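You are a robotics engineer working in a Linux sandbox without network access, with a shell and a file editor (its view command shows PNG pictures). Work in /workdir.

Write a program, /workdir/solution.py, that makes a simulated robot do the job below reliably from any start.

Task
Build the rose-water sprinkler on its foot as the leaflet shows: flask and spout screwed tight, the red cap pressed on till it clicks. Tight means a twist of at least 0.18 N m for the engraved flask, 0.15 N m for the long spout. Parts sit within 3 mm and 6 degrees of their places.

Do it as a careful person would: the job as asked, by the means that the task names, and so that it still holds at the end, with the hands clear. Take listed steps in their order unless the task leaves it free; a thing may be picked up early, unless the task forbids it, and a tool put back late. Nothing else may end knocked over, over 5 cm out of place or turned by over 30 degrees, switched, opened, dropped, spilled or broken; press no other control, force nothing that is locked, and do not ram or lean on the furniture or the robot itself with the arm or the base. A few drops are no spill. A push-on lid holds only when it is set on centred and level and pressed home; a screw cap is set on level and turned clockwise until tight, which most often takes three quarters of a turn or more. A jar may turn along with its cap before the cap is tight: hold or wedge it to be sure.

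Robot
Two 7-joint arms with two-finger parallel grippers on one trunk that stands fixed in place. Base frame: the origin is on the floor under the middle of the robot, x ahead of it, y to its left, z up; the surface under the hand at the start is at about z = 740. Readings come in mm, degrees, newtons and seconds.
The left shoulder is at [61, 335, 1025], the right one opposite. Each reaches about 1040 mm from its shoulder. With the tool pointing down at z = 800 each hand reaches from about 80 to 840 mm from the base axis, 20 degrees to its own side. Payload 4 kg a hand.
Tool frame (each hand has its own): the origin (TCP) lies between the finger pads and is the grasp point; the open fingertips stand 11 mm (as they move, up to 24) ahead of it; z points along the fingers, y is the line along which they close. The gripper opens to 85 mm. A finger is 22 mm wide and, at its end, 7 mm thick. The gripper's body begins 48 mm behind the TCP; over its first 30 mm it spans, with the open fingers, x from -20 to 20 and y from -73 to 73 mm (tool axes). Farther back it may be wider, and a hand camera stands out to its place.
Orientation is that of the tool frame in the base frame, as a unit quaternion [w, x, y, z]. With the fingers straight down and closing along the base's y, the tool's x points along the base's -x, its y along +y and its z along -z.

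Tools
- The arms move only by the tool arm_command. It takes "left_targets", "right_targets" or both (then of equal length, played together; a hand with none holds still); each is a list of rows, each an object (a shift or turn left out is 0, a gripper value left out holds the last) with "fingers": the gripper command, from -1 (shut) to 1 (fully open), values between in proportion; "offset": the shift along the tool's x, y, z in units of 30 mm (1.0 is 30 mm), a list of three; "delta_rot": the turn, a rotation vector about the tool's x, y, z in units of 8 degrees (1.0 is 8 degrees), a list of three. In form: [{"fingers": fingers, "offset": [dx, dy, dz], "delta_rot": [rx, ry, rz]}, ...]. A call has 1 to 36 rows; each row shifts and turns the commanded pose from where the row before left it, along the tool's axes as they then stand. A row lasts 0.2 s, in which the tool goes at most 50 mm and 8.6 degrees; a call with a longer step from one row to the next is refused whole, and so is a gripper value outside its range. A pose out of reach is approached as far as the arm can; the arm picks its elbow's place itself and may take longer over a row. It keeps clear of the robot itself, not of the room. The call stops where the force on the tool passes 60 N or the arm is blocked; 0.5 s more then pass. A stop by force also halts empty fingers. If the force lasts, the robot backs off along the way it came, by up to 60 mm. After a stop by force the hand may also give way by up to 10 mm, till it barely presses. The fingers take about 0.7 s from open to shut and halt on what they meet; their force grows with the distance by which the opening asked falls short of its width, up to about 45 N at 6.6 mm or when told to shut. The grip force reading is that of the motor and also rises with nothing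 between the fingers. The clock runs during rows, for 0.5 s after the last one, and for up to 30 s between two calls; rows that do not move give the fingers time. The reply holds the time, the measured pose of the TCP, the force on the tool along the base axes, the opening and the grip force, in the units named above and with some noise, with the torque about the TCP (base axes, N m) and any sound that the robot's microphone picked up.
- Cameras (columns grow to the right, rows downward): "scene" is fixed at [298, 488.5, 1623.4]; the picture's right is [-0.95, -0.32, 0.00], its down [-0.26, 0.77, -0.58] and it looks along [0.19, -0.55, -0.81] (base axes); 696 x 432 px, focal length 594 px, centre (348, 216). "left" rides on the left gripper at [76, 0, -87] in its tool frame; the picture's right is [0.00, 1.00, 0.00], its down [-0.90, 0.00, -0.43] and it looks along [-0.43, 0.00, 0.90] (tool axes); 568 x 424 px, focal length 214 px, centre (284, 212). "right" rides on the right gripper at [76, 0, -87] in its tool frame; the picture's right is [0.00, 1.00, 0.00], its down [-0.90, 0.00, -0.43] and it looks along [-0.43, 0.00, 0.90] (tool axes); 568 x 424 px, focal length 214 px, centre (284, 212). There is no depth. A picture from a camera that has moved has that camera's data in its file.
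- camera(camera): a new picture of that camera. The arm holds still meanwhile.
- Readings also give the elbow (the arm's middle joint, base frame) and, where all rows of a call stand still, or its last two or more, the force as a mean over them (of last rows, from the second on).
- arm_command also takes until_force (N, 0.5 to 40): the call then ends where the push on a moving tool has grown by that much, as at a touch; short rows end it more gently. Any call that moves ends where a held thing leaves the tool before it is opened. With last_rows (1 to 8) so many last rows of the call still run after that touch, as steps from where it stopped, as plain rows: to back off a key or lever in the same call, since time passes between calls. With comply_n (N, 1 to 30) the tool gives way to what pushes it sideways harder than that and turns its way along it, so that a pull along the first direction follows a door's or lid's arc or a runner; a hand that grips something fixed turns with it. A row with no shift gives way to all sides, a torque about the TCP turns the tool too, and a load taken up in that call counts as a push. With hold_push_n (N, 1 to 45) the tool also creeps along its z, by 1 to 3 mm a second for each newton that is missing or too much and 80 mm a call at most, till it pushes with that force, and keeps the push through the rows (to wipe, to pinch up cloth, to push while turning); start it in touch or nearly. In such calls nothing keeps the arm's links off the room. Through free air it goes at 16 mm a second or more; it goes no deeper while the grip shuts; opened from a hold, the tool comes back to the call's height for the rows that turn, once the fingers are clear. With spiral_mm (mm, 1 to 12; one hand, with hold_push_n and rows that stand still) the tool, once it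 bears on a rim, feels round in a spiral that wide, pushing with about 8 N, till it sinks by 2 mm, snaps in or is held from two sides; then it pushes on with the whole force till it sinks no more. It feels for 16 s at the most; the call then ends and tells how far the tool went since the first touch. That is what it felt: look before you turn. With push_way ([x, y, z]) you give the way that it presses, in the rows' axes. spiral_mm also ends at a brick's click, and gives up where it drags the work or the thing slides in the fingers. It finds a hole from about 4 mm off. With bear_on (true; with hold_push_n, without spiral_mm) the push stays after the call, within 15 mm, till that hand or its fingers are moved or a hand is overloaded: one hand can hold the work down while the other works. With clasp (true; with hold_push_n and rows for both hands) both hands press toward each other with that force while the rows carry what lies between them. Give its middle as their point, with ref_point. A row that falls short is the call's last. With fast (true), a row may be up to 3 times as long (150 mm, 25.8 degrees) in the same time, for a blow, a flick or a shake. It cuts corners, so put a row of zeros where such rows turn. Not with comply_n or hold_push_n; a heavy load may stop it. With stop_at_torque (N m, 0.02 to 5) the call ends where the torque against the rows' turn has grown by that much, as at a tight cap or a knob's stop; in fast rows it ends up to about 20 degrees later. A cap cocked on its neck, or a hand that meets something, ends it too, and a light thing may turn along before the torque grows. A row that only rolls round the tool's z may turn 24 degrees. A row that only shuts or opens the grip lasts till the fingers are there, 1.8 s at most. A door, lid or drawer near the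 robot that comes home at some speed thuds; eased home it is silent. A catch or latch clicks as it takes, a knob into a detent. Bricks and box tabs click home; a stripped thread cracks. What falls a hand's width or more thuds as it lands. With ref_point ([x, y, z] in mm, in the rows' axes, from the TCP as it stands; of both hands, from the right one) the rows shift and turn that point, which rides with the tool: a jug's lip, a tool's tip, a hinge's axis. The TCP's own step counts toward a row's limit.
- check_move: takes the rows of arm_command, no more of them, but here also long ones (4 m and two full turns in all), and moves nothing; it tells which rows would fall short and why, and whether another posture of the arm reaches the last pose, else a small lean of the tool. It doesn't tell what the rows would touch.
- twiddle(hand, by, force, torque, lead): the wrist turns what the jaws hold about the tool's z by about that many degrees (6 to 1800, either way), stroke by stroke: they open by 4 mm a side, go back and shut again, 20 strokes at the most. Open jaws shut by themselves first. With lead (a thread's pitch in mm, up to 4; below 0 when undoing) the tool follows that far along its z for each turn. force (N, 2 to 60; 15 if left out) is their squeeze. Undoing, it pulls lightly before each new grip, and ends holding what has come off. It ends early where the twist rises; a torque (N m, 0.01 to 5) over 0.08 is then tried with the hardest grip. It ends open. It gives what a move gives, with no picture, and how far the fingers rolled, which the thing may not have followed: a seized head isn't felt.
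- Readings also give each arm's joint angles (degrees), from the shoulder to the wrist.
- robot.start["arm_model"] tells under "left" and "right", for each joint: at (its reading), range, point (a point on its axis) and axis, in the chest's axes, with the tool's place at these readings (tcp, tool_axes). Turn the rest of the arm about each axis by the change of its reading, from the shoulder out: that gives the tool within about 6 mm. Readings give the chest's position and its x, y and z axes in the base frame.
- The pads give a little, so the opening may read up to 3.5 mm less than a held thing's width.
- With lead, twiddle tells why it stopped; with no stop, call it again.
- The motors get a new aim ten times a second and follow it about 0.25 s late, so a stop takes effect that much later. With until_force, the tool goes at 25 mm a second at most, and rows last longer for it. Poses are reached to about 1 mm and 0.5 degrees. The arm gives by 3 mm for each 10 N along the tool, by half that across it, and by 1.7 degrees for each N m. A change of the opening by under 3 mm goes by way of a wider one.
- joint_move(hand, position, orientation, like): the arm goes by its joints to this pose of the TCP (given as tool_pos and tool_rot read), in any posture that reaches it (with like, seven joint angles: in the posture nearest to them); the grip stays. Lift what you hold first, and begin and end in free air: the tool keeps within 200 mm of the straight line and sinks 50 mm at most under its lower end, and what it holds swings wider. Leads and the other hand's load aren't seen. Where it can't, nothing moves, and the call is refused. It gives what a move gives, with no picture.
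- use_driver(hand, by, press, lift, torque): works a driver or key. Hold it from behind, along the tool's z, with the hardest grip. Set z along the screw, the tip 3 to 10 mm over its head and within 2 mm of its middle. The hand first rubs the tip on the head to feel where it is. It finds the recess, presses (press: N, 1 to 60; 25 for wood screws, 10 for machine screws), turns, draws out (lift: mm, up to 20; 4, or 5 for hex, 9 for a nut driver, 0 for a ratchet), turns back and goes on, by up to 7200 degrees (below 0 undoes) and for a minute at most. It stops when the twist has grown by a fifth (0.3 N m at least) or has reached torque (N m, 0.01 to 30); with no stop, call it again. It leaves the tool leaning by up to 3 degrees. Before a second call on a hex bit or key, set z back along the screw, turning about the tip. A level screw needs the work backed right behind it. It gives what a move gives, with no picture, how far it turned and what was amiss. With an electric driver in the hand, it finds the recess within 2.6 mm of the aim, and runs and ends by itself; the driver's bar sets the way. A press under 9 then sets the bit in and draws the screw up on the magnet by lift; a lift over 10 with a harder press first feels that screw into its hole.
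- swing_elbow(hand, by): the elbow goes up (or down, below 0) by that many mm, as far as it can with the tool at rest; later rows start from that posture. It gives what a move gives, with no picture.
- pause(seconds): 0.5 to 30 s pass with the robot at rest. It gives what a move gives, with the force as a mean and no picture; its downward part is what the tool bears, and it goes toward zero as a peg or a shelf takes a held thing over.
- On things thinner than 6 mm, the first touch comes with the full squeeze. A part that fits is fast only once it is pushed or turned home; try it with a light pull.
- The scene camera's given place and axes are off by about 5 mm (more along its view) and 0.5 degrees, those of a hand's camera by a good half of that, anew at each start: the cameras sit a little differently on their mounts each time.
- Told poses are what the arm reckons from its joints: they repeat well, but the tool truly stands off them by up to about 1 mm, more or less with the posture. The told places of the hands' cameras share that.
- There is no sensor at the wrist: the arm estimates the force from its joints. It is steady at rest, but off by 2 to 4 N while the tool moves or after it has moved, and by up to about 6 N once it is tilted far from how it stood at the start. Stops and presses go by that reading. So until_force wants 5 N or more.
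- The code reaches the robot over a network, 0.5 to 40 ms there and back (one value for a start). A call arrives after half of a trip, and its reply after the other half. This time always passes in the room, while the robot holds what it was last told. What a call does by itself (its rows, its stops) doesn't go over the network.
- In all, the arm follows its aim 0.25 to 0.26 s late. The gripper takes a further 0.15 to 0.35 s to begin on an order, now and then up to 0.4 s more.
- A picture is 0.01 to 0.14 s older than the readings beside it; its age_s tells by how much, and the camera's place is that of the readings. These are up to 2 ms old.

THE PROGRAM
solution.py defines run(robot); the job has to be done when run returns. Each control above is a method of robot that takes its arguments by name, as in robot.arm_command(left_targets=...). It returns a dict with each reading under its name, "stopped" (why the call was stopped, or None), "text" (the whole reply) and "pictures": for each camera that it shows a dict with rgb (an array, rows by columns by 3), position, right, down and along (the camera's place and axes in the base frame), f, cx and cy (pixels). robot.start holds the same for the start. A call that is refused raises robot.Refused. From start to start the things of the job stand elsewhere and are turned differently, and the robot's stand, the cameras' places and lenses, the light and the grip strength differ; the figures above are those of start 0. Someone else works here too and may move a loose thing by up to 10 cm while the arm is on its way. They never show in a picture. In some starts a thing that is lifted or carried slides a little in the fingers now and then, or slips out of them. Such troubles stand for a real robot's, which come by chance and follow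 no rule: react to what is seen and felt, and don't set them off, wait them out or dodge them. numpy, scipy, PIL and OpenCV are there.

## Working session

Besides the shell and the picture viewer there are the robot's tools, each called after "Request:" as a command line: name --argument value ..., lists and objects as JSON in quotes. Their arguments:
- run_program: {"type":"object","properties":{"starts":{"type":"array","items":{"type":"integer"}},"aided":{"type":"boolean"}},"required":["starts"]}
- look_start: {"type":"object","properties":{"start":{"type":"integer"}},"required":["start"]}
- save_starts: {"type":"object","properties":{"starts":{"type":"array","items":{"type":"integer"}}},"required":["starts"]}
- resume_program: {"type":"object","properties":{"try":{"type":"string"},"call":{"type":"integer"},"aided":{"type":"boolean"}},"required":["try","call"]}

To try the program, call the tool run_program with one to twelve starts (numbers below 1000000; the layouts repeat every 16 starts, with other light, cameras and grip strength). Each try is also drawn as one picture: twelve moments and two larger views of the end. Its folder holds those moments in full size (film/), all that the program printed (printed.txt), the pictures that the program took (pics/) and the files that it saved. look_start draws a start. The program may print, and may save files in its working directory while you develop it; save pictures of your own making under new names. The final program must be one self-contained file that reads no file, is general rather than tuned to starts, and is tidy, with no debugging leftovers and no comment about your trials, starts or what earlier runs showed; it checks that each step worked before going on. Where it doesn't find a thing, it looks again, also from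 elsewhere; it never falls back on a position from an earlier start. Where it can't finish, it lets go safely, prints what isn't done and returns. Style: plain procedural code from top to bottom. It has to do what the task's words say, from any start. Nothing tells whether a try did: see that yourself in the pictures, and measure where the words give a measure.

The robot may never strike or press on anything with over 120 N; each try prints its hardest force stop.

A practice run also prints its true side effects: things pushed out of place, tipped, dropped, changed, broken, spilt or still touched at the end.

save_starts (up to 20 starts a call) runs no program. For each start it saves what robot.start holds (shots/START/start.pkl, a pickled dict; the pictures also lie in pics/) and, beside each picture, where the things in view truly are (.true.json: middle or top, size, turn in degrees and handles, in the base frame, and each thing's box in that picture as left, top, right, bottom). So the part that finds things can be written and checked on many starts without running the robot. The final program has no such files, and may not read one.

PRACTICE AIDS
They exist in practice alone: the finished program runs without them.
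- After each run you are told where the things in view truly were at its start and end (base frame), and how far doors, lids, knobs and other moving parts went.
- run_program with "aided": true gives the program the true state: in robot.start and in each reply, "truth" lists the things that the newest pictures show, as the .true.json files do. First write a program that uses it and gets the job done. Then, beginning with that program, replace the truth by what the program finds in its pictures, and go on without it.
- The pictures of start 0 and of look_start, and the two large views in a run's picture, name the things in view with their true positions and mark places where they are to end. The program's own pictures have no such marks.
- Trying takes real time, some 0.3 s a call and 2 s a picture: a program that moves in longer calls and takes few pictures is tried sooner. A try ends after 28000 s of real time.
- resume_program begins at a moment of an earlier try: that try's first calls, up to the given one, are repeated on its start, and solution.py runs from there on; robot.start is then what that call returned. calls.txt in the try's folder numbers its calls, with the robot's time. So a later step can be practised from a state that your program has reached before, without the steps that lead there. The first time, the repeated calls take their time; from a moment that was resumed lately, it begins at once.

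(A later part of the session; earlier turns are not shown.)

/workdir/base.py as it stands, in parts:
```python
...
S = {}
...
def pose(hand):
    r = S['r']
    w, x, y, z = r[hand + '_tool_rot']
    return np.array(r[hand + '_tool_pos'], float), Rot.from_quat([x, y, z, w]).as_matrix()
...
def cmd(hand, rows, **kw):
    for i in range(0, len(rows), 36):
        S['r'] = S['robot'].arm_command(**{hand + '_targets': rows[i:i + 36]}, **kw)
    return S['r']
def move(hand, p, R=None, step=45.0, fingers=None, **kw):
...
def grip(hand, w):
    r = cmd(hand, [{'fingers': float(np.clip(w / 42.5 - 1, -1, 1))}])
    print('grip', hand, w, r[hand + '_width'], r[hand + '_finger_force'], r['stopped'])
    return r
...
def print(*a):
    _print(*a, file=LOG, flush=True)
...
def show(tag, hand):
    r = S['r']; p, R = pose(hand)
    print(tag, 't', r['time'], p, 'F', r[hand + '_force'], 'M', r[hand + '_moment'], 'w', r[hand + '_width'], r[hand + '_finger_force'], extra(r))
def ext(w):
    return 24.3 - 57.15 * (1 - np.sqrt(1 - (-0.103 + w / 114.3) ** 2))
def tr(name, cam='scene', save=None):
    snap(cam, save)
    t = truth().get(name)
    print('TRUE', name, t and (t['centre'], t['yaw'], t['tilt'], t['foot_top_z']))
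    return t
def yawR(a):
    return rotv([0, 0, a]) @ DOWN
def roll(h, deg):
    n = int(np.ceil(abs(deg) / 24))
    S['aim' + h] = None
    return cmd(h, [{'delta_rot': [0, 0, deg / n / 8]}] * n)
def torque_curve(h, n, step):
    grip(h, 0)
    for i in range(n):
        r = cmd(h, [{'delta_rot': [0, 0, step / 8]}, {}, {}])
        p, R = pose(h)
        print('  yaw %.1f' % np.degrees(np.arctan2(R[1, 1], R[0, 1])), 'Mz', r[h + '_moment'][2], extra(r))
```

View /workdir/v/a.png

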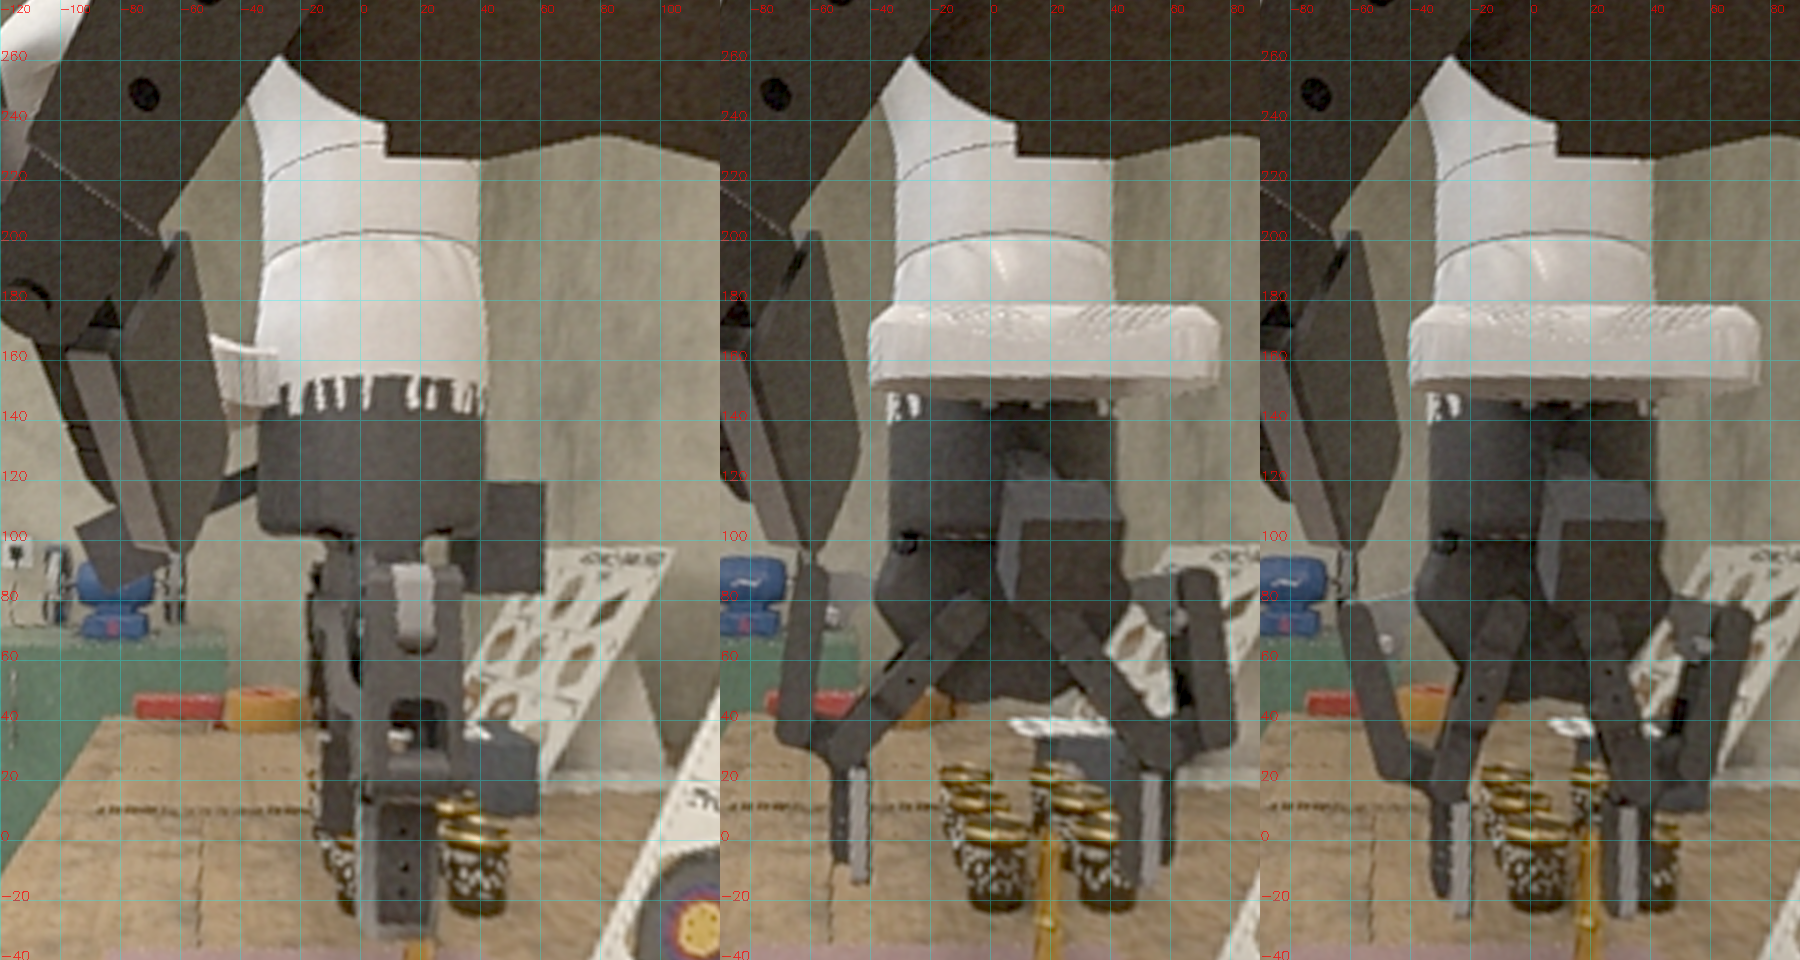

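View /workdir/v/b.png

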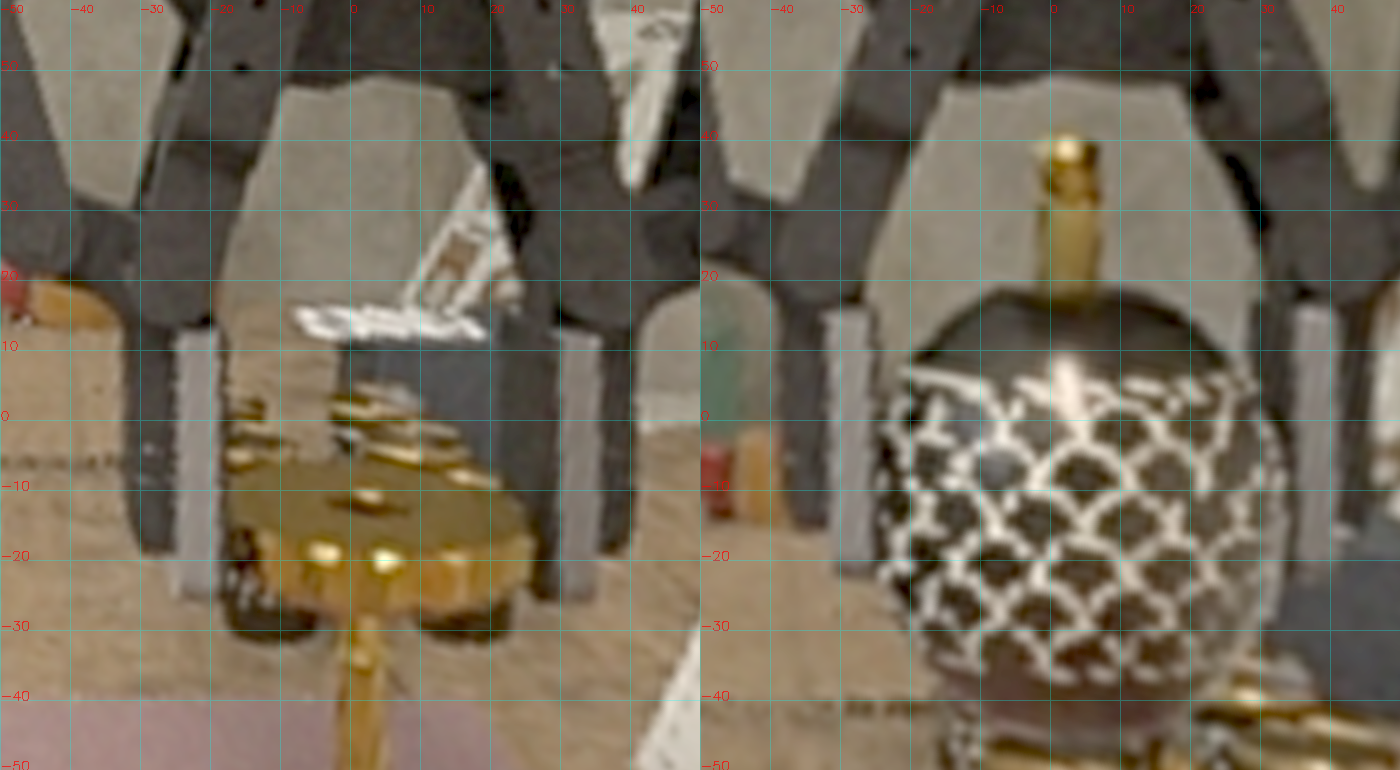

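```bash
cd /workdir; grep -n -B2 twiddle runs/007_start9/calls.txt; cat > ex6.py <<'E'
def run(robot):
    S['robot'] = robot; S['r'] = robot.start
    h = 'right'
    def stroke(deg, step, lead=1.5, **kw):
        n = int(np.ceil(abs(deg) / step))
        return cmd(h, [{'delta_rot': [0, 0, deg / n / 8], 'offset': [0, 0, lead * deg / 360 / n / 30]}] * n, **kw)
    def j(): return S['r']['right_joint angles']
    move(h, [515, 30, 842], yawR(-110))
    for k in range(5):
        grip(h, 68)
        roll(h, -(150 - j()[6])); print(j())
        grip(h, 55.5); show('grip', h)
        r = stroke(300, 24, stop_at_torque=0.15); show('stroke', h); print(j())
        tr('engraved flask', h)
        if r['stopped']: break
    grip(h, 68)
    roll(h, -(100 - j()[6])); print(j())
    torque_curve(h, 45, 2.0)
    tr('engraved flask', h)
    grip(h, 85)
E
cat base.py ex6.py > solution.py
```

```text
32-32 47.9 s arm_command
33-33 65.0 s arm_command
34:34 131.8 s twiddle
```

Request:
resume_program --try "007_start9" --call 33 --aided true

```text
start 9: the program ran to its end; ended at 136 s after 56 calls; force stops 0; side effects: none; picture: runs/008_start9/film.png
truly, at the start (base frame, mm): fluted cup middle [611.0, 30.0, 758.0], turned 85.0 degrees; blue ring middle [574.0, -60.0, 758.0], turned 32.0 degrees; engraved flask middle [426.0, 170.0, 792.0], turned 29.0 degrees; long spout middle [565.0, -120.0, 806.0], turned -90.0 degrees; red cap middle [490.0, -49.0, 764.0], turned -2.0 degrees; tumbler middle [575.0, -332.0, 769.0], turned -90.0 degrees; tumbler middle [575.0, -413.0, 769.0], turned -90.0 degrees; tumbler middle [656.0, -332.0, 769.0], turned -90.0 degrees; tumbler middle [656.0, -413.0, 769.0], turned -90.0 degrees; tumbler middle [575.0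, -494.0, 769.0], turned -90.0 degrees; sprinkler foot middle [515.0, 30.0, 779.0], turned -90.0 degrees; red work board middle [515.0, 30.0, 751.0], turned -90.0 degrees; tumbler middle [656.0, -494.0, 769.0], turned -90.0 degrees; sprinkler leaflet middle [820.0, -19.0, 873.0], turned -104.0 degrees
truly, at the end (base frame, mm): fluted cup middle [514.0, 31.0, 792.0], turned -6.0 degrees; blue ring middle [573.0, -60.0, 758.0], turned 32.0 degrees; engraved flask middle [514.0, 30.0, 841.0], turned -89.0 degrees; long spout middle [564.0, -120.0, 806.0], turned -90.0 degrees; red cap middle [489.0, -49.0, 764.0], turned -2.0 degrees; sprinkler foot middle [514.0, 30.0, 779.0], turned -91.0 degrees; red work board middle [514.0, 30.0, 751.0], turned -90.0 degrees; sprinkler leaflet middle [820.0, -19.0, 873.0], turned -104.0 degrees; tumbler middle [575.0, -332.0, 769.0], turned -90.0 degrees; tumbler middle [656.0, -332.0, 769.0], turned -90.0 degrees
```

```bash
cd /workdir; cat $(ls -d runs/* | tail -1)/log.txt | cut -c1-300 | grep -v "^move\|^grip right" | sed 's/  yaw //' | awk '/Mz/{printf "%s; ",$0;next}{print}'
```

```text
[11.3, 65.1, -66.4, 71.6, 57.5, 77.8, 129.8]
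grip t 71.2 [512.3  31.6 837.8] F [3.0, -2.8, 1.5] M [-0.26, -0.08, -0.11] w 56.8 2.3 
stroke t 77.1 [512.1  34.7 836.5] F [5.4, -0.6, 0.6] M [-0.01, 0.19, 0.16] w 56.8 5.0 stopped in row 13 (right hand): the torque grew by the amount asked; the commanded pose is now the measured one
[69.0, 63.2, 69.7, 74.9, -58.5, 79.5, -98.8]
TRUE engraved flask ([511.0, 30.0, 843.0], -14.0, 3, [801.0, 885.0])
[10.2, 68.5, -73.0, 71.8, 63.7, 81.6, 25.3]
10.0 Mz -0.06 ; 8.2 Mz -0.09 ; 6.3 Mz -0.04 ; 4.1 Mz -0.03 ; 1.8 Mz 0.05 ; 0.3 Mz 0.08 ; -1.9 Mz -0.02 ; -3.9 Mz 0.1 ; -5.8 Mz 0.1 ; -8.0 Mz 0.02 ; -9.8 Mz 0.06 ; -11.8 Mz 0.08 ; -14.0 Mz 0.04 ; -15.8 Mz 0.03 ; -17.8 Mz 0.12 ; -20.1 Mz 0.17 ; -22.0 Mz 0.15 ; -23.9 Mz 0.08 ; -26.0 Mz 0.07 ; -27.9 Mz 0.06 ; -29.9 Mz 0.04 ; -32.0 Mz 0.06 ; -34.1 Mz 0.02 ; -36.3 Mz 0.06 ; -37.9 Mz 0.06 ; -39.9 Mz -0.01 ; -42.0 Mz 0.04 ; -44.0 Mz 0.11 ; -46.0 Mz 0.04 ; -48.1 Mz 0.06 ; -50.2 Mz -0.03 ; -52.2 Mz 0.03 ; -53.9 Mz 0.01 ; -56.2 Mz 0.0 ; -58.1 Mz -0.02 ; -60.0 Mz -0.05 ; -62.0 Mz -0.03 ; -64.1 Mz 0.01 ; -65.8 Mz 0.04 ; -68.1 Mz 0.03 ; -70.0 Mz 0.01 ; -72.2 Mz 0.05 ; -74.1 Mz 0.03 ; -76.1 Mz 0.07 ; -78.1 Mz 0.08 ; TRUE engraved flask ([508.0, 32.0, 843.0], -87.0, 4, [800.0, 886.0])
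```

```bash
cd /workdir; cat > ex6.py <<'E'
def run(robot):
    S['robot'] = robot; S['r'] = robot.start
    h = 'right'
    def j(): return S['r']['right_joint angles']
    S['r'] = robot.twiddle(hand=h, by=720, force=20, torque=0.25, lead=1.5); show('twiddle', h); print(j())
    tr('engraved flask', h)
    roll(h, -60); print(j())
    torque_curve(h, 30, 1.5)
    tr('engraved flask', h)
    grip(h, 85)
E
cat base.py ex6.py > solution.py
```

```text
(no output)
```

Request:
resume_program --try "007_start9" --call 34 --aided true

```text
start 9: the program ran to its end; ended at 199 s after 36 calls; force stops 0; side effects: none; picture: runs/009_start9/film.png
truly, at the start (base frame, mm): fluted cup middle [611.0, 30.0, 758.0], turned 85.0 degrees; blue ring middle [574.0, -60.0, 758.0], turned 32.0 degrees; engraved flask middle [426.0, 170.0, 792.0], turned 29.0 degrees; long spout middle [565.0, -120.0, 806.0], turned -90.0 degrees; red cap middle [490.0, -49.0, 764.0], turned -2.0 degrees; tumbler middle [575.0, -332.0, 769.0], turned -90.0 degrees; tumbler middle [575.0, -413.0, 769.0], turned -90.0 degrees; tumbler middle [656.0, -332.0, 769.0], turned -90.0 degrees; tumbler middle [656.0, -413.0, 769.0], turned -90.0 degrees; tumbler middle [575.0, -494.0, 769.0], turned -90.0 degrees; sprinkler foot middle [515.0, 30.0, 779.0], turned -90.0 degrees; red work board middle [515.0, 30.0, 751.0], turned -90.0 degrees; tumbler middle [656.0, -494.0, 769.0], turned -90.0 degrees; sprinkler leaflet middle [820.0, -19.0, 873.0], turned -104.0 degrees
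truly, at the end (base frame, mm): fluted cup middle [516.0, 30.0, 792.0], turned -8.0 degrees; blue ring middle [574.0, -60.0, 758.0], turned 32.0 degrees; engraved flask middle [515.0, 30.0, 838.0], turned -116.0 degrees; long spout middle [565.0, -120.0, 806.0], turned -90.0 degrees; red cap middle [490.0, -49.0, 764.0], turned -2.0 degrees; sprinkler foot middle [515.0, 30.0, 779.0], turned -92.0 degrees; red work board middle [515.0, 30.0, 751.0], turned -90.0 degrees; sprinkler leaflet middle [820.0, -19.0, 873.0], turned -104.0 degrees; tumbler middle [575.0, -332.0, 769.0], turned -90.0 degrees; tumbler middle [656.0, -332.0, 769.0], turned -90.0 degrees
```

```bash
cd /workdir; cat $(ls -d runs/* | tail -1)/log.txt | cut -c1-300 | grep -v "^move\|^grip right" | sed 's/  yaw //' | awk '/Mz/{printf "%s; ",$0;next}{print}'; grep -n twiddle $(ls -d runs/* | tail -1)/calls.txt
```

```text
twiddle t 158.7 [515.6  29.3 842.7] F [-0.1, 0.4, -0.3] M [-0.09, -0.02, -0.07] w 70.7 0.0 fingers rolled: 144.0 | strokes: 3 | stopped: the twist at the wrist rose to the torque asked for
[46.7, 47.7, 17.5, 73.6, -15.7, 61.1, -98.8]
TRUE engraved flask ([515.0, 30.0, 838.0], -101.0, 0, [798.0, 879.0])
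[25.1, 50.2, -25.4, 72.3, 21.2, 62.2, -64.1]
-103.2 Mz 0.04 ; -104.5 Mz 0.28 ; -105.5 Mz 0.38 ; -107.1 Mz 0.4 ; -108.2 Mz 0.89 ; -109.5 Mz 0.6 ; -111.0 Mz 0.81 ; -112.6 Mz 0.78 ; -114.0 Mz 0.68 ; -116.2 Mz 0.34 ; -117.5 Mz 0.36 ; -118.9 Mz 0.46 ; -120.4 Mz 0.63 ; -121.6 Mz 0.59 ; -122.9 Mz 0.72 ; -124.3 Mz 0.89 ; -125.6 Mz 0.97 ; -127.0 Mz 1.11 ; -128.3 Mz 1.12 ; -130.1 Mz 1.12 ; -132.1 Mz 0.94 ; -133.6 Mz 0.85 ; -135.3 Mz 0.63 ; -136.9 Mz 0.67 ; -138.2 Mz 0.73 ; -139.5 Mz 0.81 ; -141.2 Mz 0.76 ; -142.5 Mz 0.79 ; -144.1 Mz 0.79 ; -145.2 Mz 0.7 ; TRUE engraved flask ([515.0, 30.0, 838.0], -116.0, 0, [798.0, 879.0])
34:34 131.8 s twiddle
35:35 158.7 s twiddle
```

```bash
cd /workdir; cat > ex7.py <<'E'
def run(robot):
    S['robot'] = robot; S['r'] = robot.start
    h = 'right'
    def j(): return S['r']['right_joint angles']
    def jm(p, R, like):
        x, y, z, w = Rot.from_matrix(R).as_quat()
        S['r'] = robot.joint_move(hand=h, position=list(map(float, p)), orientation=[w, x, y, z], like=like)
        S['aim' + h] = None
        show('jm', h); print(j())
    F = np.array([515, 30, 752.])
    p, R = pose(h)
    move(h, p + [0, 0, 110], R)
    Y = yawR(-135)
    jm([574, -60, 950], Y, [10, 50, -25, 73, 21, 61, 0])
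    grip(h, 48)
    move(h, [574, -60, 815], Y)
    c = np.array(tr('blue ring', h, 'ring_hover')['centre'])
    move(h, [c[0], c[1], 752 + 1.5 + ext(30)], Y, step=10, until_force=8); show('at', h)
    grip(h, 0); show('grip', h)
    move(h, [c[0], c[1], 920], Y)
    tr('blue ring', h, 'ring_held')
    move(h, [F[0] + 1.5, F[1], 879 + 5 + 1.5 + ext(30)], Y)
    move(h, [F[0] + 1.5, F[1], 856 - 3 + 1.5 + ext(30)], Y, step=3, until_force=6); show('down', h)
    tr('blue ring', h, 'ring_on')
    grip(h, 47)
    move(h, [F[0], F[1], 940], Y)
    tr('blue ring', h, 'ring_done')
    c = [565, -120]
    move(h, [c[0], c[1], 940], Y)
    tr('long spout', h, 'spout_hover')
    move(h, [c[0], c[1], 752 + 68 + 24], Y)
    grip(h, 0); show('grip', h)
    tr('long spout', h, 'spout_grip')
    move(h, [c[0], c[1], 879 + 68 + 24 + 15], Y)
    move(h, [F[0] + 1, F[1], 879 + 68 + 24 + 15], Y)
    move(h, [F[0] + 1, F[1], 879 + 68 + 24 + 4], Y)
    tr('long spout', h, 'spout_over')
    move(h, [F[0] + 1, F[1], 869 + 68 + 24 - 3], Y, step=3, until_force=6); show('down', h)
    tr('long spout', h, 'spout_on')
    if pose(h)[0][2] > 968.5:
        cmd(h, [{}] * 5, hold_push_n=8, spiral_mm=5); show('spiral', h)
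    for i in range(3):
        S['r'] = robot.twiddle(hand=h, by=1500, force=20, torque=0.25, lead=1.5); show('twiddle', h); print(j())
        tr('long spout', h)
        if S['r']['stopped']: break
    roll(h, -50)
    torque_curve(h, 16, 1.5)
    tr('long spout', h)
    grip(h, 45)
    p, R = pose(h)
    move(h, p + [0, 0, 60], R)
    c = [490, -49]
    Y = yawR(-110)
    jm([c[0], c[1], 1040], Y, [10, 50, -25, 73, 21, 61, 20])
    Y = yawR(-200)
    move(h, [c[0], c[1], 1040], Y)
    Y = yawR(-240)
    move(h, [c[0], c[1], 1040], Y)
    move(h, [c[0], c[1], 830], Y, step=30)
    c = np.array(tr('red cap', h, 'cap_hover')['centre'])
    move(h, [c[0], c[1], 752 + 4 + ext(25)], Y, step=10, until_force=8); show('at', h)
    grip(h, 0); show('grip', h)
    move(h, [c[0], c[1], 977 + 4 + 24 + 15], Y)
    tr('red cap', h, 'cap_held')
    move(h, [F[0], F[1], 977 + 4 + 24 + 15], Y)
    move(h, [F[0], F[1], 977 + 4 + 24 + 4], Y)
    move(h, [F[0], F[1], 970 + 4 + 24 - 8], Y, step=3, until_force=6); show('down', h)
    tr('red cap', h, 'cap_on')
    for f in [10, 15, 20, 25, 30]:
        cmd(h, [{}] * 5, hold_push_n=f); show('push %d' % f, h)
        if 'click' in S['r']['text']: break
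    tr('red cap', h, 'cap_pressed')
    grip(h, 50)
    move(h, [F[0], F[1], 1060], Y)
    tr('red cap', h, 'cap_done')
E
cat base.py ex7.py > solution.py
```

```text
(no output)
```

Request:
resume_program --try "009_start9" --call 35 --aided true

```text
start 9: the program ran to its end; ended at 342 s after 73 calls; force stops 0; side effects: none; picture: runs/010_start9/film.png
truly, at the start (base frame, mm): fluted cup middle [611.0, 30.0, 758.0], turned 85.0 degrees; blue ring middle [574.0, -60.0, 758.0], turned 32.0 degrees; engraved flask middle [426.0, 170.0, 792.0], turned 29.0 degrees; long spout middle [565.0, -120.0, 806.0], turned -90.0 degrees; red cap middle [490.0, -49.0, 764.0], turned -2.0 degrees; tumbler middle [575.0, -332.0, 769.0], turned -90.0 degrees; tumbler middle [575.0, -413.0, 769.0], turned -90.0 degrees; tumbler middle [656.0, -332.0, 769.0], turned -90.0 degrees; tumbler middle [656.0, -413.0, 769.0], turned -90.0 degrees; tumbler middle [575.0, -494.0, 769.0], turned -90.0 degrees; sprinkler foot middle [515.0, 30.0, 779.0], turned -90.0 degrees; red work board middle [515.0, 30.0, 751.0], turned -90.0 degrees; tumbler middle [656.0, -494.0, 769.0], turned -90.0 degrees; sprinkler leaflet middle [820.0, -19.0, 873.0], turned -104.0 degrees
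truly, at the end (base frame, mm): fluted cup middle [516.0, 30.0, 792.0], turned -7.0 degrees; blue ring middle [516.0, 30.0, 864.0], turned 28.0 degrees; engraved flask middle [515.0, 30.0, 838.0], turned -104.0 degrees; long spout middle [515.0, 30.0, 924.0], turned -108.0 degrees; red cap middle [515.0, 30.0, 982.0], turned -2.0 degrees; sprinkler foot middle [515.0, 30.0, 779.0], turned -91.0 degrees; red work board middle [515.0, 30.0, 751.0], turned -90.0 degrees; sprinkler leaflet middle [820.0, -19.0, 873.0], turned -104.0 degrees
```

```bash
cd /workdir; cat $(ls -d runs/* | tail -1)/log.txt | cut -c1-260 | grep -v "^move\|^grip right" | sed 's/  yaw //' | awk '/Mz/{printf "%s; ",$0;next}{print}'; grep -n twiddle $(ls -d runs/* | tail -1)/calls.txt
```

```text
jm t 166.2 [574.2 -60.3 950.2] F [0.2, 0.0, 0.0] M [-0.14, 0.0, 0.05] w 70.7 0.1 
[19.7, 42.4, -16.4, 63.4, 11.2, 75.6, 10.0]
TRUE blue ring ([574.0, -60.0, 758.0], 32.0, 0, [752.0, 764.0])
at t 170.9 [574.4 -60.6 776.6] F [0.4, 0.8, -0.3] M [-0.18, 0.13, 0.09] w 47.6 0.0 
grip t 172.2 [574.2 -60.5 776.6] F [0.5, 0.9, 0.0] M [-0.16, 0.15, 0.08] w 29.6 43.3 
TRUE blue ring ([574.0, -60.0, 901.0], 32.0, 0, [894.0, 907.0])
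down t 177.7 [515.7  29.9 882.6] F [1.1, 0.2, 0.5] M [-0.29, 0.34, -0.04] w 29.6 43.6 stopped in row 11 (right hand): the force on the tool changed by as much as was asked; the commanded pose now lies on the row's line, as far along as the tool got
TRUE blue ring ([516.0, 30.0, 864.0], 32.0, 0, [858.0, 870.0])
TRUE blue ring ([516.0, 30.0, 864.0], 32.0, 0, [858.0, 870.0])
TRUE long spout ([565.0, -120.0, 806.0], -90.0, 0, [752.0, 860.0])
grip t 183.9 [ 565.  -120.   843.7] F [1.2, 1.3, -1.3] M [-0.3, 0.21, 0.16] w 15.3 43.6 
TRUE long spout ([565.0, -120.0, 806.0], -90.0, 0, [752.0, 860.0])
TRUE long spout ([516.0, 29.0, 937.0], -90.0, 0, [883.0, 991.0])
down t 189.2 [516.4  30.7 966. ] F [0.5, -0.2, -0.7] M [0.04, 0.17, -0.18] w 15.3 43.9 stopped in row 6 (right hand): the force on the tool changed by as much as was asked; the commanded pose now lies on the row's line, as far along as the tool got
TRUE long spout ([516.0, 31.0, 928.0], -90.0, 0, [874.0, 983.0])
twiddle t 251.2 [515.7  30.7 961.6] F [0.5, 1.4, -0.2] M [-0.12, 0.08, -0.11] w 22.8 0.0 fingers rolled: 900.0 | strokes: 6
[51.9, 42.1, 29.1, 63.6, -19.6, 78.5, -160.5]
TRUE long spout ([515.0, 30.0, 925.0], 90.0, 0, [871.0, 979.0])
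twiddle t 286.7 [515.6  30.1 961.1] F [1.2, 1.1, -0.2] M [-0.13, 0.2, -0.04] w 22.8 0.1 fingers rolled: 193.0 | strokes: 4 | stopped: the twist at the wrist rose to the torque asked for
[36.2, 40.7, -4.0, 62.9, 2.6, 76.2, -29.4]
TRUE long spout ([515.0, 30.0, 924.0], -104.0, 0, [870.0, 978.0])
-30.7 Mz 0.12 ; -31.8 Mz 0.2 ; -33.5 Mz 0.13 ; -35.0 Mz 0.13 ; -36.6 Mz 0.19 ; -37.9 Mz 0.24 ; -39.6 Mz 0.17 ; -41.0 Mz 0.15 ; -42.5 Mz 0.11 ; -44.1 Mz 0.15 ; -45.3 Mz 0.09 ; -47.3 Mz 0.08 ; -48.5 Mz 0.03 ; -49.9 Mz 0.09 ; -51.5 Mz 0.12 ; -53.2 Mz 0.18 ; TRUE long spout ([515.0, 30.0, 924.0], -108.0, 0, [870.0, 978.0])
jm t 312.8 [ 489.6  -48.9 1040.3] F [0.8, 1.5, -0.1] M [-0.28, 0.05, -0.03] w 44.9 0.0 
[26.5, 29.4, -11.8, 69.0, 6.0, 82.1, 32.4]
TRUE red cap ([490.0, -49.0, 764.0], -2.0, 0, [752.0, 776.0])
at t 321.8 [489.9 -48.4 779.7] F [1.3, 0.8, -0.9] M [-0.15, 0.18, -0.12] w 44.9 0.1 
grip t 323.6 [490.  -48.3 779.9] F [1.3, 1.1, -0.5] M [-0.2, 0.18, -0.13] w 24.5 43.4 
TRUE red cap ([490.0, -50.0, 1003.0], -2.0, 0, [991.0, 1015.0])
down t 330.5 [515.   30.2 999.3] F [0.5, 1.1, 1.1] M [-0.2, 0.18, 0.0] w 24.5 43.6 stopped in row 7 (right hand): the force on the tool changed by as much as was asked; the commanded pose now lies on the row's line, as far along as the tool got
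TRUE red cap ([515.0, 30.0, 983.0], -2.0, 0, [971.0, 995.0])
push 10 t 332.1 [515.4  30.5 999.1] F [-0.2, -0.2, 8.9] M [-0.19, 0.25, -0.02] w 24.5 43.3 
push 15 t 333.6 [515.7  30.8 997.9] F [-2.7, -0.5, 14.8] M [-0.26, 0.2, 0.03] w 24.5 43.9 heard: snap
push 20 t 335.1 [515.3  30.7 997.8] F [-2.4, 0.6, 19.4] M [-0.37, 0.18, 0.08] w 24.5 43.7 
push 25 t 336.7 [515.1  30.7 993.3] F [-2.7, -2.0, 21.7] M [-0.15, 0.15, 0.05] w 24.5 43.8 
push 30 t 338.2 [515.6  31.1 980.7] F [-2.4, -2.1, 21.1] M [-0.16, 0.19, 0.05] w 24.5 44.0 
TRUE red cap ([516.0, 31.0, 982.0], -2.0, 0, [970.0, 994.0])
TRUE red cap ([515.0, 30.0, 982.0], -2.0, 0, [970.0, 994.0])
34:34 131.8 s twiddle
35:35 158.7 s twiddle
62:62 251.2 s twiddle
64:64 286.7 s twiddle
```

```bash
cd /workdir; mkdir -p src
cat > src/a_head.py <<'E'
"""Builds the rose-water sprinkler: cup, flask, ring, spout and cap go onto the foot in turn.

Lengths are in mm, angles in degrees, places in the base frame unless said otherwise.
"""
from types import SimpleNamespace

import cv2
import numpy as np
from scipy.optimize import least_squares, minimize
from scipy.spatial.transform import Rotation

HANDS = ("left", "right")
UP = np.array([0.0, 0.0, 1.0])
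DOWN = np.diag([-1.0, 1.0, -1.0])
TABLE_Z = 740.0
BOARD_Z = TABLE_Z + 12.0
BOARD_HALF = np.array([120.0, 270.0])

E
cat > src/b_kin.py <<'E'

# ---------------------------------------------------------------- geometry and kinematics

def turn(axis, degrees):
    """Rotation matrices about an axis, for one angle or an array of them."""
    return Rotation.from_rotvec(np.radians(np.multiply.outer(degrees, np.asarray(axis, float)))).as_matrix()


def unit(v):
    return v / np.maximum(np.linalg.norm(v, axis=-1, keepdims=True), 1e-9)


def angle_between(a, b):
    return np.degrees(np.arccos(np.clip(np.sum(a * b, axis=-1), -1, 1)))


def turn_onto(a, b):
    """The least rotation that takes direction a to direction b."""
    return turn(unit(np.cross(a, b) + [1e-7, 0, 0]), angle_between(a, b))


def tool_axes(yaw, pitch=0.0):
    """The tool pointing down, leaned about its closing line by pitch and turned about the vertical by yaw."""
    return turn(UP, yaw) @ turn([0, 1, 0], pitch) @ DOWN


def read_arm(start, hand):
    """Link lengths and joint ranges of one arm."""
    model = start["arm_model"][hand]
    points = start["chest position"] + np.array(model["point"] + [model["tcp"]]) @ np.array(start["chest axes"])
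    shoulder = np.array([points[0][0], points[0][1], points[1][2]])
    lengths = np.linalg.norm(np.diff(points[[1, 3, 5, 7]], axis=0), axis=1)
    return SimpleNamespace(shoulder=shoulder, upper=lengths[0], fore=lengths[1], hand=lengths[2],
                           side=np.sign(shoulder[1]), range=np.array(model["range"]))


def forward(arm, joints):
    """Tool places and axes for rows of joint angles."""
    spin, bend = [0, 0, arm.side], [0, 1, 0]
    upper = turn(spin, -joints[:, 0]) @ turn(bend, joints[:, 1]) @ turn(spin, joints[:, 2])
    fore = upper @ turn(bend, joints[:, 3])
    axes = fore @ turn(spin, joints[:, 4]) @ turn(bend, joints[:, 5]) @ turn(spin, joints[:, 6] + 180)
    return arm.shoulder + arm.upper * upper[..., 2] + arm.fore * fore[..., 2] + arm.hand * axes[..., 2], axes


def spin_bend_spin(m, sign):
    """Angles about z, y and z that make up the rotations m; sign is that of the bend."""
    return np.degrees([np.arctan2(sign * m[:, 1, 2], sign * m[:, 0, 2]), sign * np.arccos(np.clip(m[:, 2, 2], -1, 1)),
                       np.arctan2(sign * m[:, 2, 1], -sign * m[:, 2, 0])])


def postures(arm, places, axes, near=None):
    """The most comfortable joint angles for each tool pose, and their cost (infinite if out of reach)."""
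    line = places - arm.hand * axes[..., 2] - arm.shoulder
    span = np.linalg.norm(line, axis=1, keepdims=True)
    along = line / span
    above = unit(UP - along * along[:, 2:])
    outward = arm.side * np.cross(above, along)
    cosine = np.clip((arm.upper ** 2 + span ** 2 - arm.fore ** 2) / (2 * arm.upper * span), -1, 0.9999)
    best, least = np.zeros((len(places), 7)), np.full(len(places), np.inf)
    for swivel in (-30, -15, 0, 15, 30, 45, 60):
        lift = np.cos(np.radians(swivel)) * above + np.sin(np.radians(swivel)) * outward
        upper = cosine * along + np.sqrt(1 - cosine ** 2) * lift
        fore = unit(line - arm.upper * upper)
        hinge = unit(np.cross(upper, fore))
        shoulder = spin_bend_spin(np.stack([np.cross(hinge, upper), hinge, upper], -1), 1)
        wrist_turn = np.stack([np.cross(hinge, fore), hinge, fore], 1) @ axes @ turn(UP, 180.0)
        for sign in (1, -1):
            wrist = spin_bend_spin(wrist_turn, sign)
            joints = np.stack([-arm.side * shoulder[0], shoulder[1], arm.side * shoulder[2], angle_between(upper, fore),
                               arm.side * wrist[0], wrist[1], arm.side * wrist[2]], 1)
            room = np.minimum(joints - arm.range[:, 0], arm.range[:, 1] - joints)
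            cost = abs(swivel - 15) / 40 + (np.clip(1 - room / 35, 0, 1) ** 2).sum(1) * 3
            cost += (joints[:, [0, 2, 4]] ** 2).sum(1) / 120 ** 2 + np.clip(1 - abs(joints[:, [1, 5]]) / 25, 0, 1).sum(1)
            if near is not None:
                cost += np.linalg.norm(joints - near, axis=1) / 80
            cost[(room.min(1) < 7) | (joints[:, 3] < 18)] = np.inf
            better = cost < least
            best[better], least[better] = joints[better], cost[better]
    return best, least


# ---------------------------------------------------------------- keeping clear of things

MAP_CORNER = np.array([100.0, -800.0])
MAP_CELL = 2.0
MAP_SHAPE = (500, 800)
MARGINS = (2, 4, 8, 12, 18, 26)


def tip_reach(width):
    """How far the fingertips stand ahead of the TCP; they swing on links 57 mm long."""
    return 24.3 - 57.15 * (1 - np.sqrt(1 - (width / 114.3 - 0.103) ** 2))


def box_points(x, y, z, step=9.0):
    """Points over the faces of a box, given its three ranges."""
    ticks = [np.linspace(a, b, max(2, int(np.ceil(abs(b - a) / step)) + 1)) for a, b in (x, y, z)]
    grid = np.stack(np.meshgrid(*ticks, indexing="ij"), -1)
    on_face = np.ones(grid.shape[:3], bool)
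    on_face[1:-1, 1:-1, 1:-1] = False
    return grid[on_face]


def hand_points(opening, closed_to=None):
    """Points over the hand in the tool frame, each with the height it is to keep above what is under it."""
    closed_to = opening if closed_to is None else closed_to
    tip, half = tip_reach(closed_to), opening / 2
    finger = np.vstack([box_points((-11, 11), (closed_to / 2, half + 7), (tip, tip - 5)),
                        box_points((-11, 11), (half, half + 13), (tip - 6, tip - 38))])
    links = np.vstack([box_points((-18, 18), (half, half + 30), (tip - 42, -50)),
                       box_points((-20, 20), (0, 58 + 0.18 * opening), (-50, -95))])
    around = np.radians(np.arange(0, 360, 15))
    wrist = [[r * np.cos(a), r * np.sin(a), -z] for z in range(98, 360, 14) for a in around
             for r in [40 if z < 240 else 50]]
    body = np.vstack([links, links * [1, -1, 1], wrist,
                      box_points((66, 99), (-17, 17), (-82, -118)), box_points((40, 66), (-8, 8), (-104, -130)),
                      box_points((-62, -28), (-20, 20), (-82, -121)), box_points((40, 85), (-48, 48), (-143, -172), 13)])
    fingers = np.vstack([finger, finger * [1, -1, 1]])
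    return np.vstack([np.c_[fingers, np.full(len(fingers), 0.8)], np.c_[body, np.full(len(body), 6.0)]])


def map_places():
    """The x and y of every cell of the height map."""
    return MAP_CORNER + MAP_CELL * np.moveaxis(np.indices(MAP_SHAPE), 0, -1)


def widened(heights):
    """The height map, widened sideways by each of the margins."""
    sizes = [2 * int(margin / MAP_CELL) + 1 for margin in MARGINS]
    return [cv2.dilate(heights.astype(np.float32), cv2.getStructuringElement(cv2.MORPH_ELLIPSE, (n, n))) for n in sizes]


def clearance(maps, points, places, axes):
    """For each tool pose, the widest margin that the points keep from all things (0 if none)."""
    result = np.zeros(len(places))
    for first in range(0, len(places), 200):
        batch = slice(first, first + 200)
        world = places[batch, None] + points[:, :3] @ axes[batch].transpose(0, 2, 1)
        cells = np.clip(np.rint((world[..., :2] - MAP_CORNER) / MAP_CELL).astype(int), 0, np.array(MAP_SHAPE) - 1)
        lowest = world[..., 2] - points[:, 3]
        for margin, heights in zip(MARGINS, maps):
            result[batch][(lowest >= heights[cells[..., 0], cells[..., 1]]).all(1)] = margin
    return result


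# ---------------------------------------------------------------- moving

def tool_pose(job, hand):
    w, x, y, z = job.now[hand + "_tool_rot"]
    return np.array(job.now[hand + "_tool_pos"], float), Rotation.from_quat([x, y, z, w]).as_matrix()


def send(job, hand, rows, **options):
    """Plays rows on one arm. True if nothing stopped them."""
    job.aim[hand] = None
    for first in range(0, len(rows), 36):
        job.now = job.robot.arm_command(**{hand + "_targets": rows[first:first + 36]}, **options)
        if job.now["stopped"]:
            return False
    return True


def move(job, hand, place, axes=None, step=40.0, **options):
    """Moves the tool straight to a pose. True if it got there."""
    place0, axes0 = job.aim[hand] or tool_pose(job, hand)
    axes = axes0 if axes is None else axes
    swing = Rotation.from_matrix(axes0.T @ axes).as_rotvec(degrees=True)
    count = int(max(np.linalg.norm(place - place0) / step, np.linalg.norm(swing) / 7)) + 1
    rows = [{"offset": list((place - place0) @ axes0 @ turn(swing, i / count) / count / 30),
             "delta_rot": list(swing / count / 8)} for i in range(count)]
    if not send(job, hand, rows, **options) or np.linalg.norm(tool_pose(job, hand)[0] - place) > 4:
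        return False
    job.aim[hand] = (np.array(place, float), axes)
    return True


def set_fingers(job, hand, opening):
    """Sets the opening (0 shuts with full force) and returns the width that the fingers came to."""
    aim = job.aim[hand]
    send(job, hand, [{"fingers": float(np.clip(opening / 42.5 - 1, -1, 1))}])
    job.aim[hand] = aim
    return job.now[hand + "_width"]


def raised(arm, place, axes, level):
    """The place lifted to a level, and drawn toward the shoulder where the arm would not reach it."""
    place = np.array([place[0], place[1], max(place[2], level)])
    wrist = place - arm.hand * axes[:, 2] - arm.shoulder
    most = np.sqrt(max((arm.upper + arm.fore - 14) ** 2 - wrist[2] ** 2, 0))
    place[:2] -= unit(wrist[:2]) * max(np.linalg.norm(wrist[:2]) - most, 0)
    return place


def travel(job, hand, place, axes, maps, points, joints=None):
    """Takes the tool to a pose in free air, lifting it over what stands between. True if it got there."""
    arm = job.arms[hand]
    place0, axes0 = tool_pose(job, hand)
    joints0 = np.array(job.now[hand + "_joint angles"])
    if joints is None:
        joints = postures(arm, place[None], axes[None], joints0)[0][0]
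    share = np.linspace(0, 1, 25)[:, None]
    for level in np.arange(min(place0[2], place[2]), 1130, 25):
        leave = raised(arm, place0, axes0, level) if level > place0[2] + 1 else place0
        arrive = raised(arm, place, axes, level) if level > place[2] + 1 else place
        (first, last), costs = postures(arm, np.array([leave, arrive]), np.array([axes0, axes]), np.array([joints0, joints]))
        if leave is place0 or not np.isfinite(costs[0]):
            first = joints0
        if not np.isfinite(costs[1]):
            continue
        places, turns = forward(arm, first + share * (last - first))
        places += (1 - share) * (leave - places[0]) + share * (arrive - places[-1])
        if clearance(maps, points + [0, 0, 0, 12], places, turns).min() < 18:
            continue
        if leave is not place0 and not move(job, hand, leave):
            continue
        x, y, z, w = Rotation.from_matrix(axes).as_quat()
        try:
            job.now = job.robot.joint_move(hand=hand, position=arrive.tolist(), orientation=[w, x, y, z], like=last.tolist())
        except job.robot.Refused as refusal:
            log('refused', refusal)  #DEV
            return False
        log('travel', hand, arrive, place, 'want', last, 'got', job.now[hand + '_joint angles'], job.now['time'], job.now['stopped'])  #DEV
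        job.aim[hand] = None if job.now["stopped"] else (arrive, axes)
        return not job.now["stopped"] and (arrive is place or move(job, hand, place, axes))
    log('no way', hand, place)  #DEV
    return False

E
cat > src/dev.py <<'E'
import pickle as _pk, os as _os
np.set_printoptions(precision=1, suppress=True, linewidth=200)
_LOG = open('log.txt', 'w')
def log(*a):
    print(*a, file=_LOG, flush=True)
_N = [0]
def keep(job, hand, reply, tag):
    _N[0] += 1
    _os.makedirs('data', exist_ok=True)
    pic = reply['pictures'][hand]
    _pk.dump(dict(tag=tag, hand=hand, pic=pic, truth=reply.get('truth'), pose=tool_pose(job, hand), width=job.now[hand + '_width'], time=job.now['time']), open('data/%03d.pkl' % _N[0], 'wb'))
    log('pic', _N[0], hand, tag)
E
cat > t_kin.py <<'E'
exec(open('src/a_head.py').read()+open('src/b_kin.py').read())
import pickle
np.set_printoptions(precision=1, suppress=True, linewidth=200)
for s in (0,4):
  st=pickle.load(open(f'shots/{s}/start.pkl','rb'))
  for h in HANDS:
    arm=read_arm(st,h);q=np.array([st[h+'_joint angles']]);P,R=forward(arm,q)
    print(h,P[0],st[h+'_tool_pos'],np.abs(R[0]-DOWN).max().round(3),arm.upper,arm.fore,arm.hand)
    for yaw in (0,90,-90,180):
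        q2,c=postures(arm,P,tool_axes(yaw)[None]);P2,R2=forward(arm,q2);print('  ',yaw,q2[0],c,np.abs(P2-P).max().round(2),np.abs(R2-tool_axes(yaw)).max().round(3))
print(len(hand_points(60,45)))
E
python3 t_kin.py
```

```text
left [ 443.   141.9 1101.1] [436.8, 142.7, 1102.4] 0.001 420.804042662292 314.4897387564993 309.50040387702245
   0 [ -0.1  18.2 -37.9  78.   11.1  87.4 143.1] [0.5] 0.0 0.0
   90 [ -0.1  18.2 -37.9  78.   11.1  87.4  53.1] [0.5] 0.0 0.0
   -90 [  -0.1   18.2  -37.9   78.    11.1   87.4 -126.9] [0.5] 0.0 0.0
   180 [ -0.1  18.2 -37.9  78.   11.1  87.4 -36.9] [0.5] 0.0 0.0
right [ 497.5 -245.4 1007. ] [484.6, -246.2, 1013.4] 0.001 420.8117136565341 314.50188447214873 309.5001615508721
   0 [-25.8  29.5 -58.   88.4  25.5  76.3 145. ] [0.8] 0.0 0.0
   90 [ -11.9   23.2  -33.4   88.4   13.1   72.4 -113.3] [0.2] 0.0 0.0
   -90 [-11.9  23.2 -33.4  88.4  13.1  72.4  66.7] [0.2] 0.0 0.0
   180 [-11.9  23.2 -33.4  88.4  13.1  72.4 -23.3] [0.2] 0.0 0.0
left [ 451.5  109.  1091.5] [446.2, 110.5, 1093.4] 0.001 420.73386269645954 314.4418479927429 309.5001453957888
   0 [  7.6  21.1 -33.4  75.1  11.5  87.1 140.2] [0.3] 0.0 0.0
   90 [  7.6  21.1 -33.4  75.1  11.5  87.1  50.2] [0.3] 0.0 0.0
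   -90 [   7.6   21.1  -33.4   75.1   11.5   87.1 -129.8] [0.3] 0.0 0.0
   180 [  7.6  21.1 -33.4  75.1  11.5  87.1 -39.8] [0.3] 0.0 0.0
right [ 498.6 -373.7 1072.5] [511.0, -372.2, 1067.0] 0.001 420.8444087901314 314.4380793826092 309.5006462029827
   0 [  32.    26.5   60.5   80.   -22.9   86.5 -152.8] [1.9] 0.0 0.0
   90 [-29.6  20.4 -35.2  80.   11.7  83.2 -95.3] [0.3] 0.0 0.0
   -90 [-29.6  20.4 -35.2  80.   11.7  83.2  84.7] [0.3] 0.0 0.0
   180 [-29.6  20.4 -35.2  80.   11.7  83.2  -5.3] [0.3] 0.0 0.0
1644
```

```bash
cd /workdir; cat > collect.py <<'E'
def true_heights(T, skip=None):
    xy = map_places(); H = np.full(MAP_SHAPE, TABLE_Z)
    F = np.array(T['sprinkler foot'][0]['centre'][:2])
    H[(abs(xy - F) < BOARD_HALF).all(-1)] = BOARD_Z
    H[np.linalg.norm(xy - F, axis=-1) < 54] = 762
    for n, l in T.items():
        for t in l:
            if 'size' not in t: continue
            c = np.array(t['centre'][:2])
            if n == 'sprinkler leaflet':
                a = np.radians(t['yaw']); e = np.array([np.cos(a), np.sin(a)]); f = np.array([-e[1], e[0]])
                d = (xy - c) @ f + 100
                H = np.where((abs((xy - c) @ e) < 215) & (d > 0), np.maximum(H, TABLE_Z + np.minimum(d * 1.96, 270)), H)
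            elif n in ('tumbler', 'long spout', 'engraved flask', 'red cap', 'blue ring', 'fluted cup', 'sprinkler foot') and n != skip:
                m = np.linalg.norm(xy - c, axis=-1) < t['size'][0] / 2 + (15 if t['tilt'] > 50 else 0)
                H[m] = np.maximum(H[m], t['foot_top_z'][1])
    return H
def run(robot):
    job = SimpleNamespace(robot=robot, now=robot.start, aim=dict.fromkeys(HANDS), arms={h: read_arm(robot.start, h) for h in HANDS})
    T = {}
    def upd(tr):
        N = {}
        for t in tr: N.setdefault(t['name'], []).append(t)
        for n in N:
            if n != 'tumbler' or len(N[n]) >= len(T.get(n, [])): T[n] = N[n]
    upd(robot.start['truth'])
    def snap(h, tag):
        r = robot.camera(camera=h); keep(job, h, r, tag); upd(r['truth'])
    for h in HANDS: keep(job, h, robot.start, 'start')
    F = np.array(T['sprinkler foot'][0]['centre']); F[2] = 0
    pts = hand_points(85)
    def go(h, p, R):
        return travel(job, h, np.array(p, float), R, widened(true_heights(T)), pts)
    def park(h):
        s = job.arms[h].side
        go(h, [330, s * 470, 1020], tool_axes(s * 60))
    for h in HANDS:
        s = job.arms[h].side
        go(h, F + [10, s * 170, 1020], tool_axes(0, -4)); snap(h, 'survey')
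    park('left')
    done = set()
    for h in ('right', 'left'):
        arm = job.arms[h]; s = arm.side
        for yaw, z in [(20, 985), (20, 885), (140, 885), (260, 885)]:
            R = tool_axes(s * yaw)
            go(h, F + [0, 0, z], R); snap(h, 'foot')
        for n in ('fluted cup', 'engraved flask', 'blue ring', 'red cap', 'long spout'):
            c = np.array(T[n][0]['centre'])
            if n in done or (h == 'right' and c[1] > 0): continue
            done.add(n)
            used = []
            for k, ups in enumerate([(110, 140), (70, 90, 110), (25, 40)]):
                if k == 2 and n == 'long spout': continue
                maps = widened(true_heights(T))
                c = np.array(T[n][0]['centre']); top = T[n][0]['foot_top_z'][1]
                C = [(y, u, b) for y in range(0, 360, 15) for u in ups for b in ((0,) if k == 2 else (25,))]
                R = np.array([tool_axes(y) for y, u, b in C])
                P = np.array([[c[0], c[1], (top if k == 2 else min(top, c[2] + 20)) + u] for y, u, b in C]) - R[:, :, 0] * np.array([[b] for y, u, b in C])
                q, cost = postures(arm, P, R, np.array(job.now[h + '_joint angles']))
                cl = clearance(maps, pts, P, R)
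                cost = cost + np.where(cl < 12, np.inf, 0) + np.array([u / 20 for y, u, b in C])
                for y0 in used[-1:]:
                    cost += np.array([max(0, 110 - abs((y - y0 + 180) % 360 - 180)) / 10 for y, u, b in C])
                i = np.argmin(cost)
                if not np.isfinite(cost[i]):
                    log('no view', n, k); continue
                used.append(C[i][0])
                if travel(job, h, P[i], R[i], maps, pts, q[i]): snap(h, n)
        park(h)
E
cat src/a_head.py src/b_kin.py src/dev.py collect.py > solution.py
```

```text
(no output)
```

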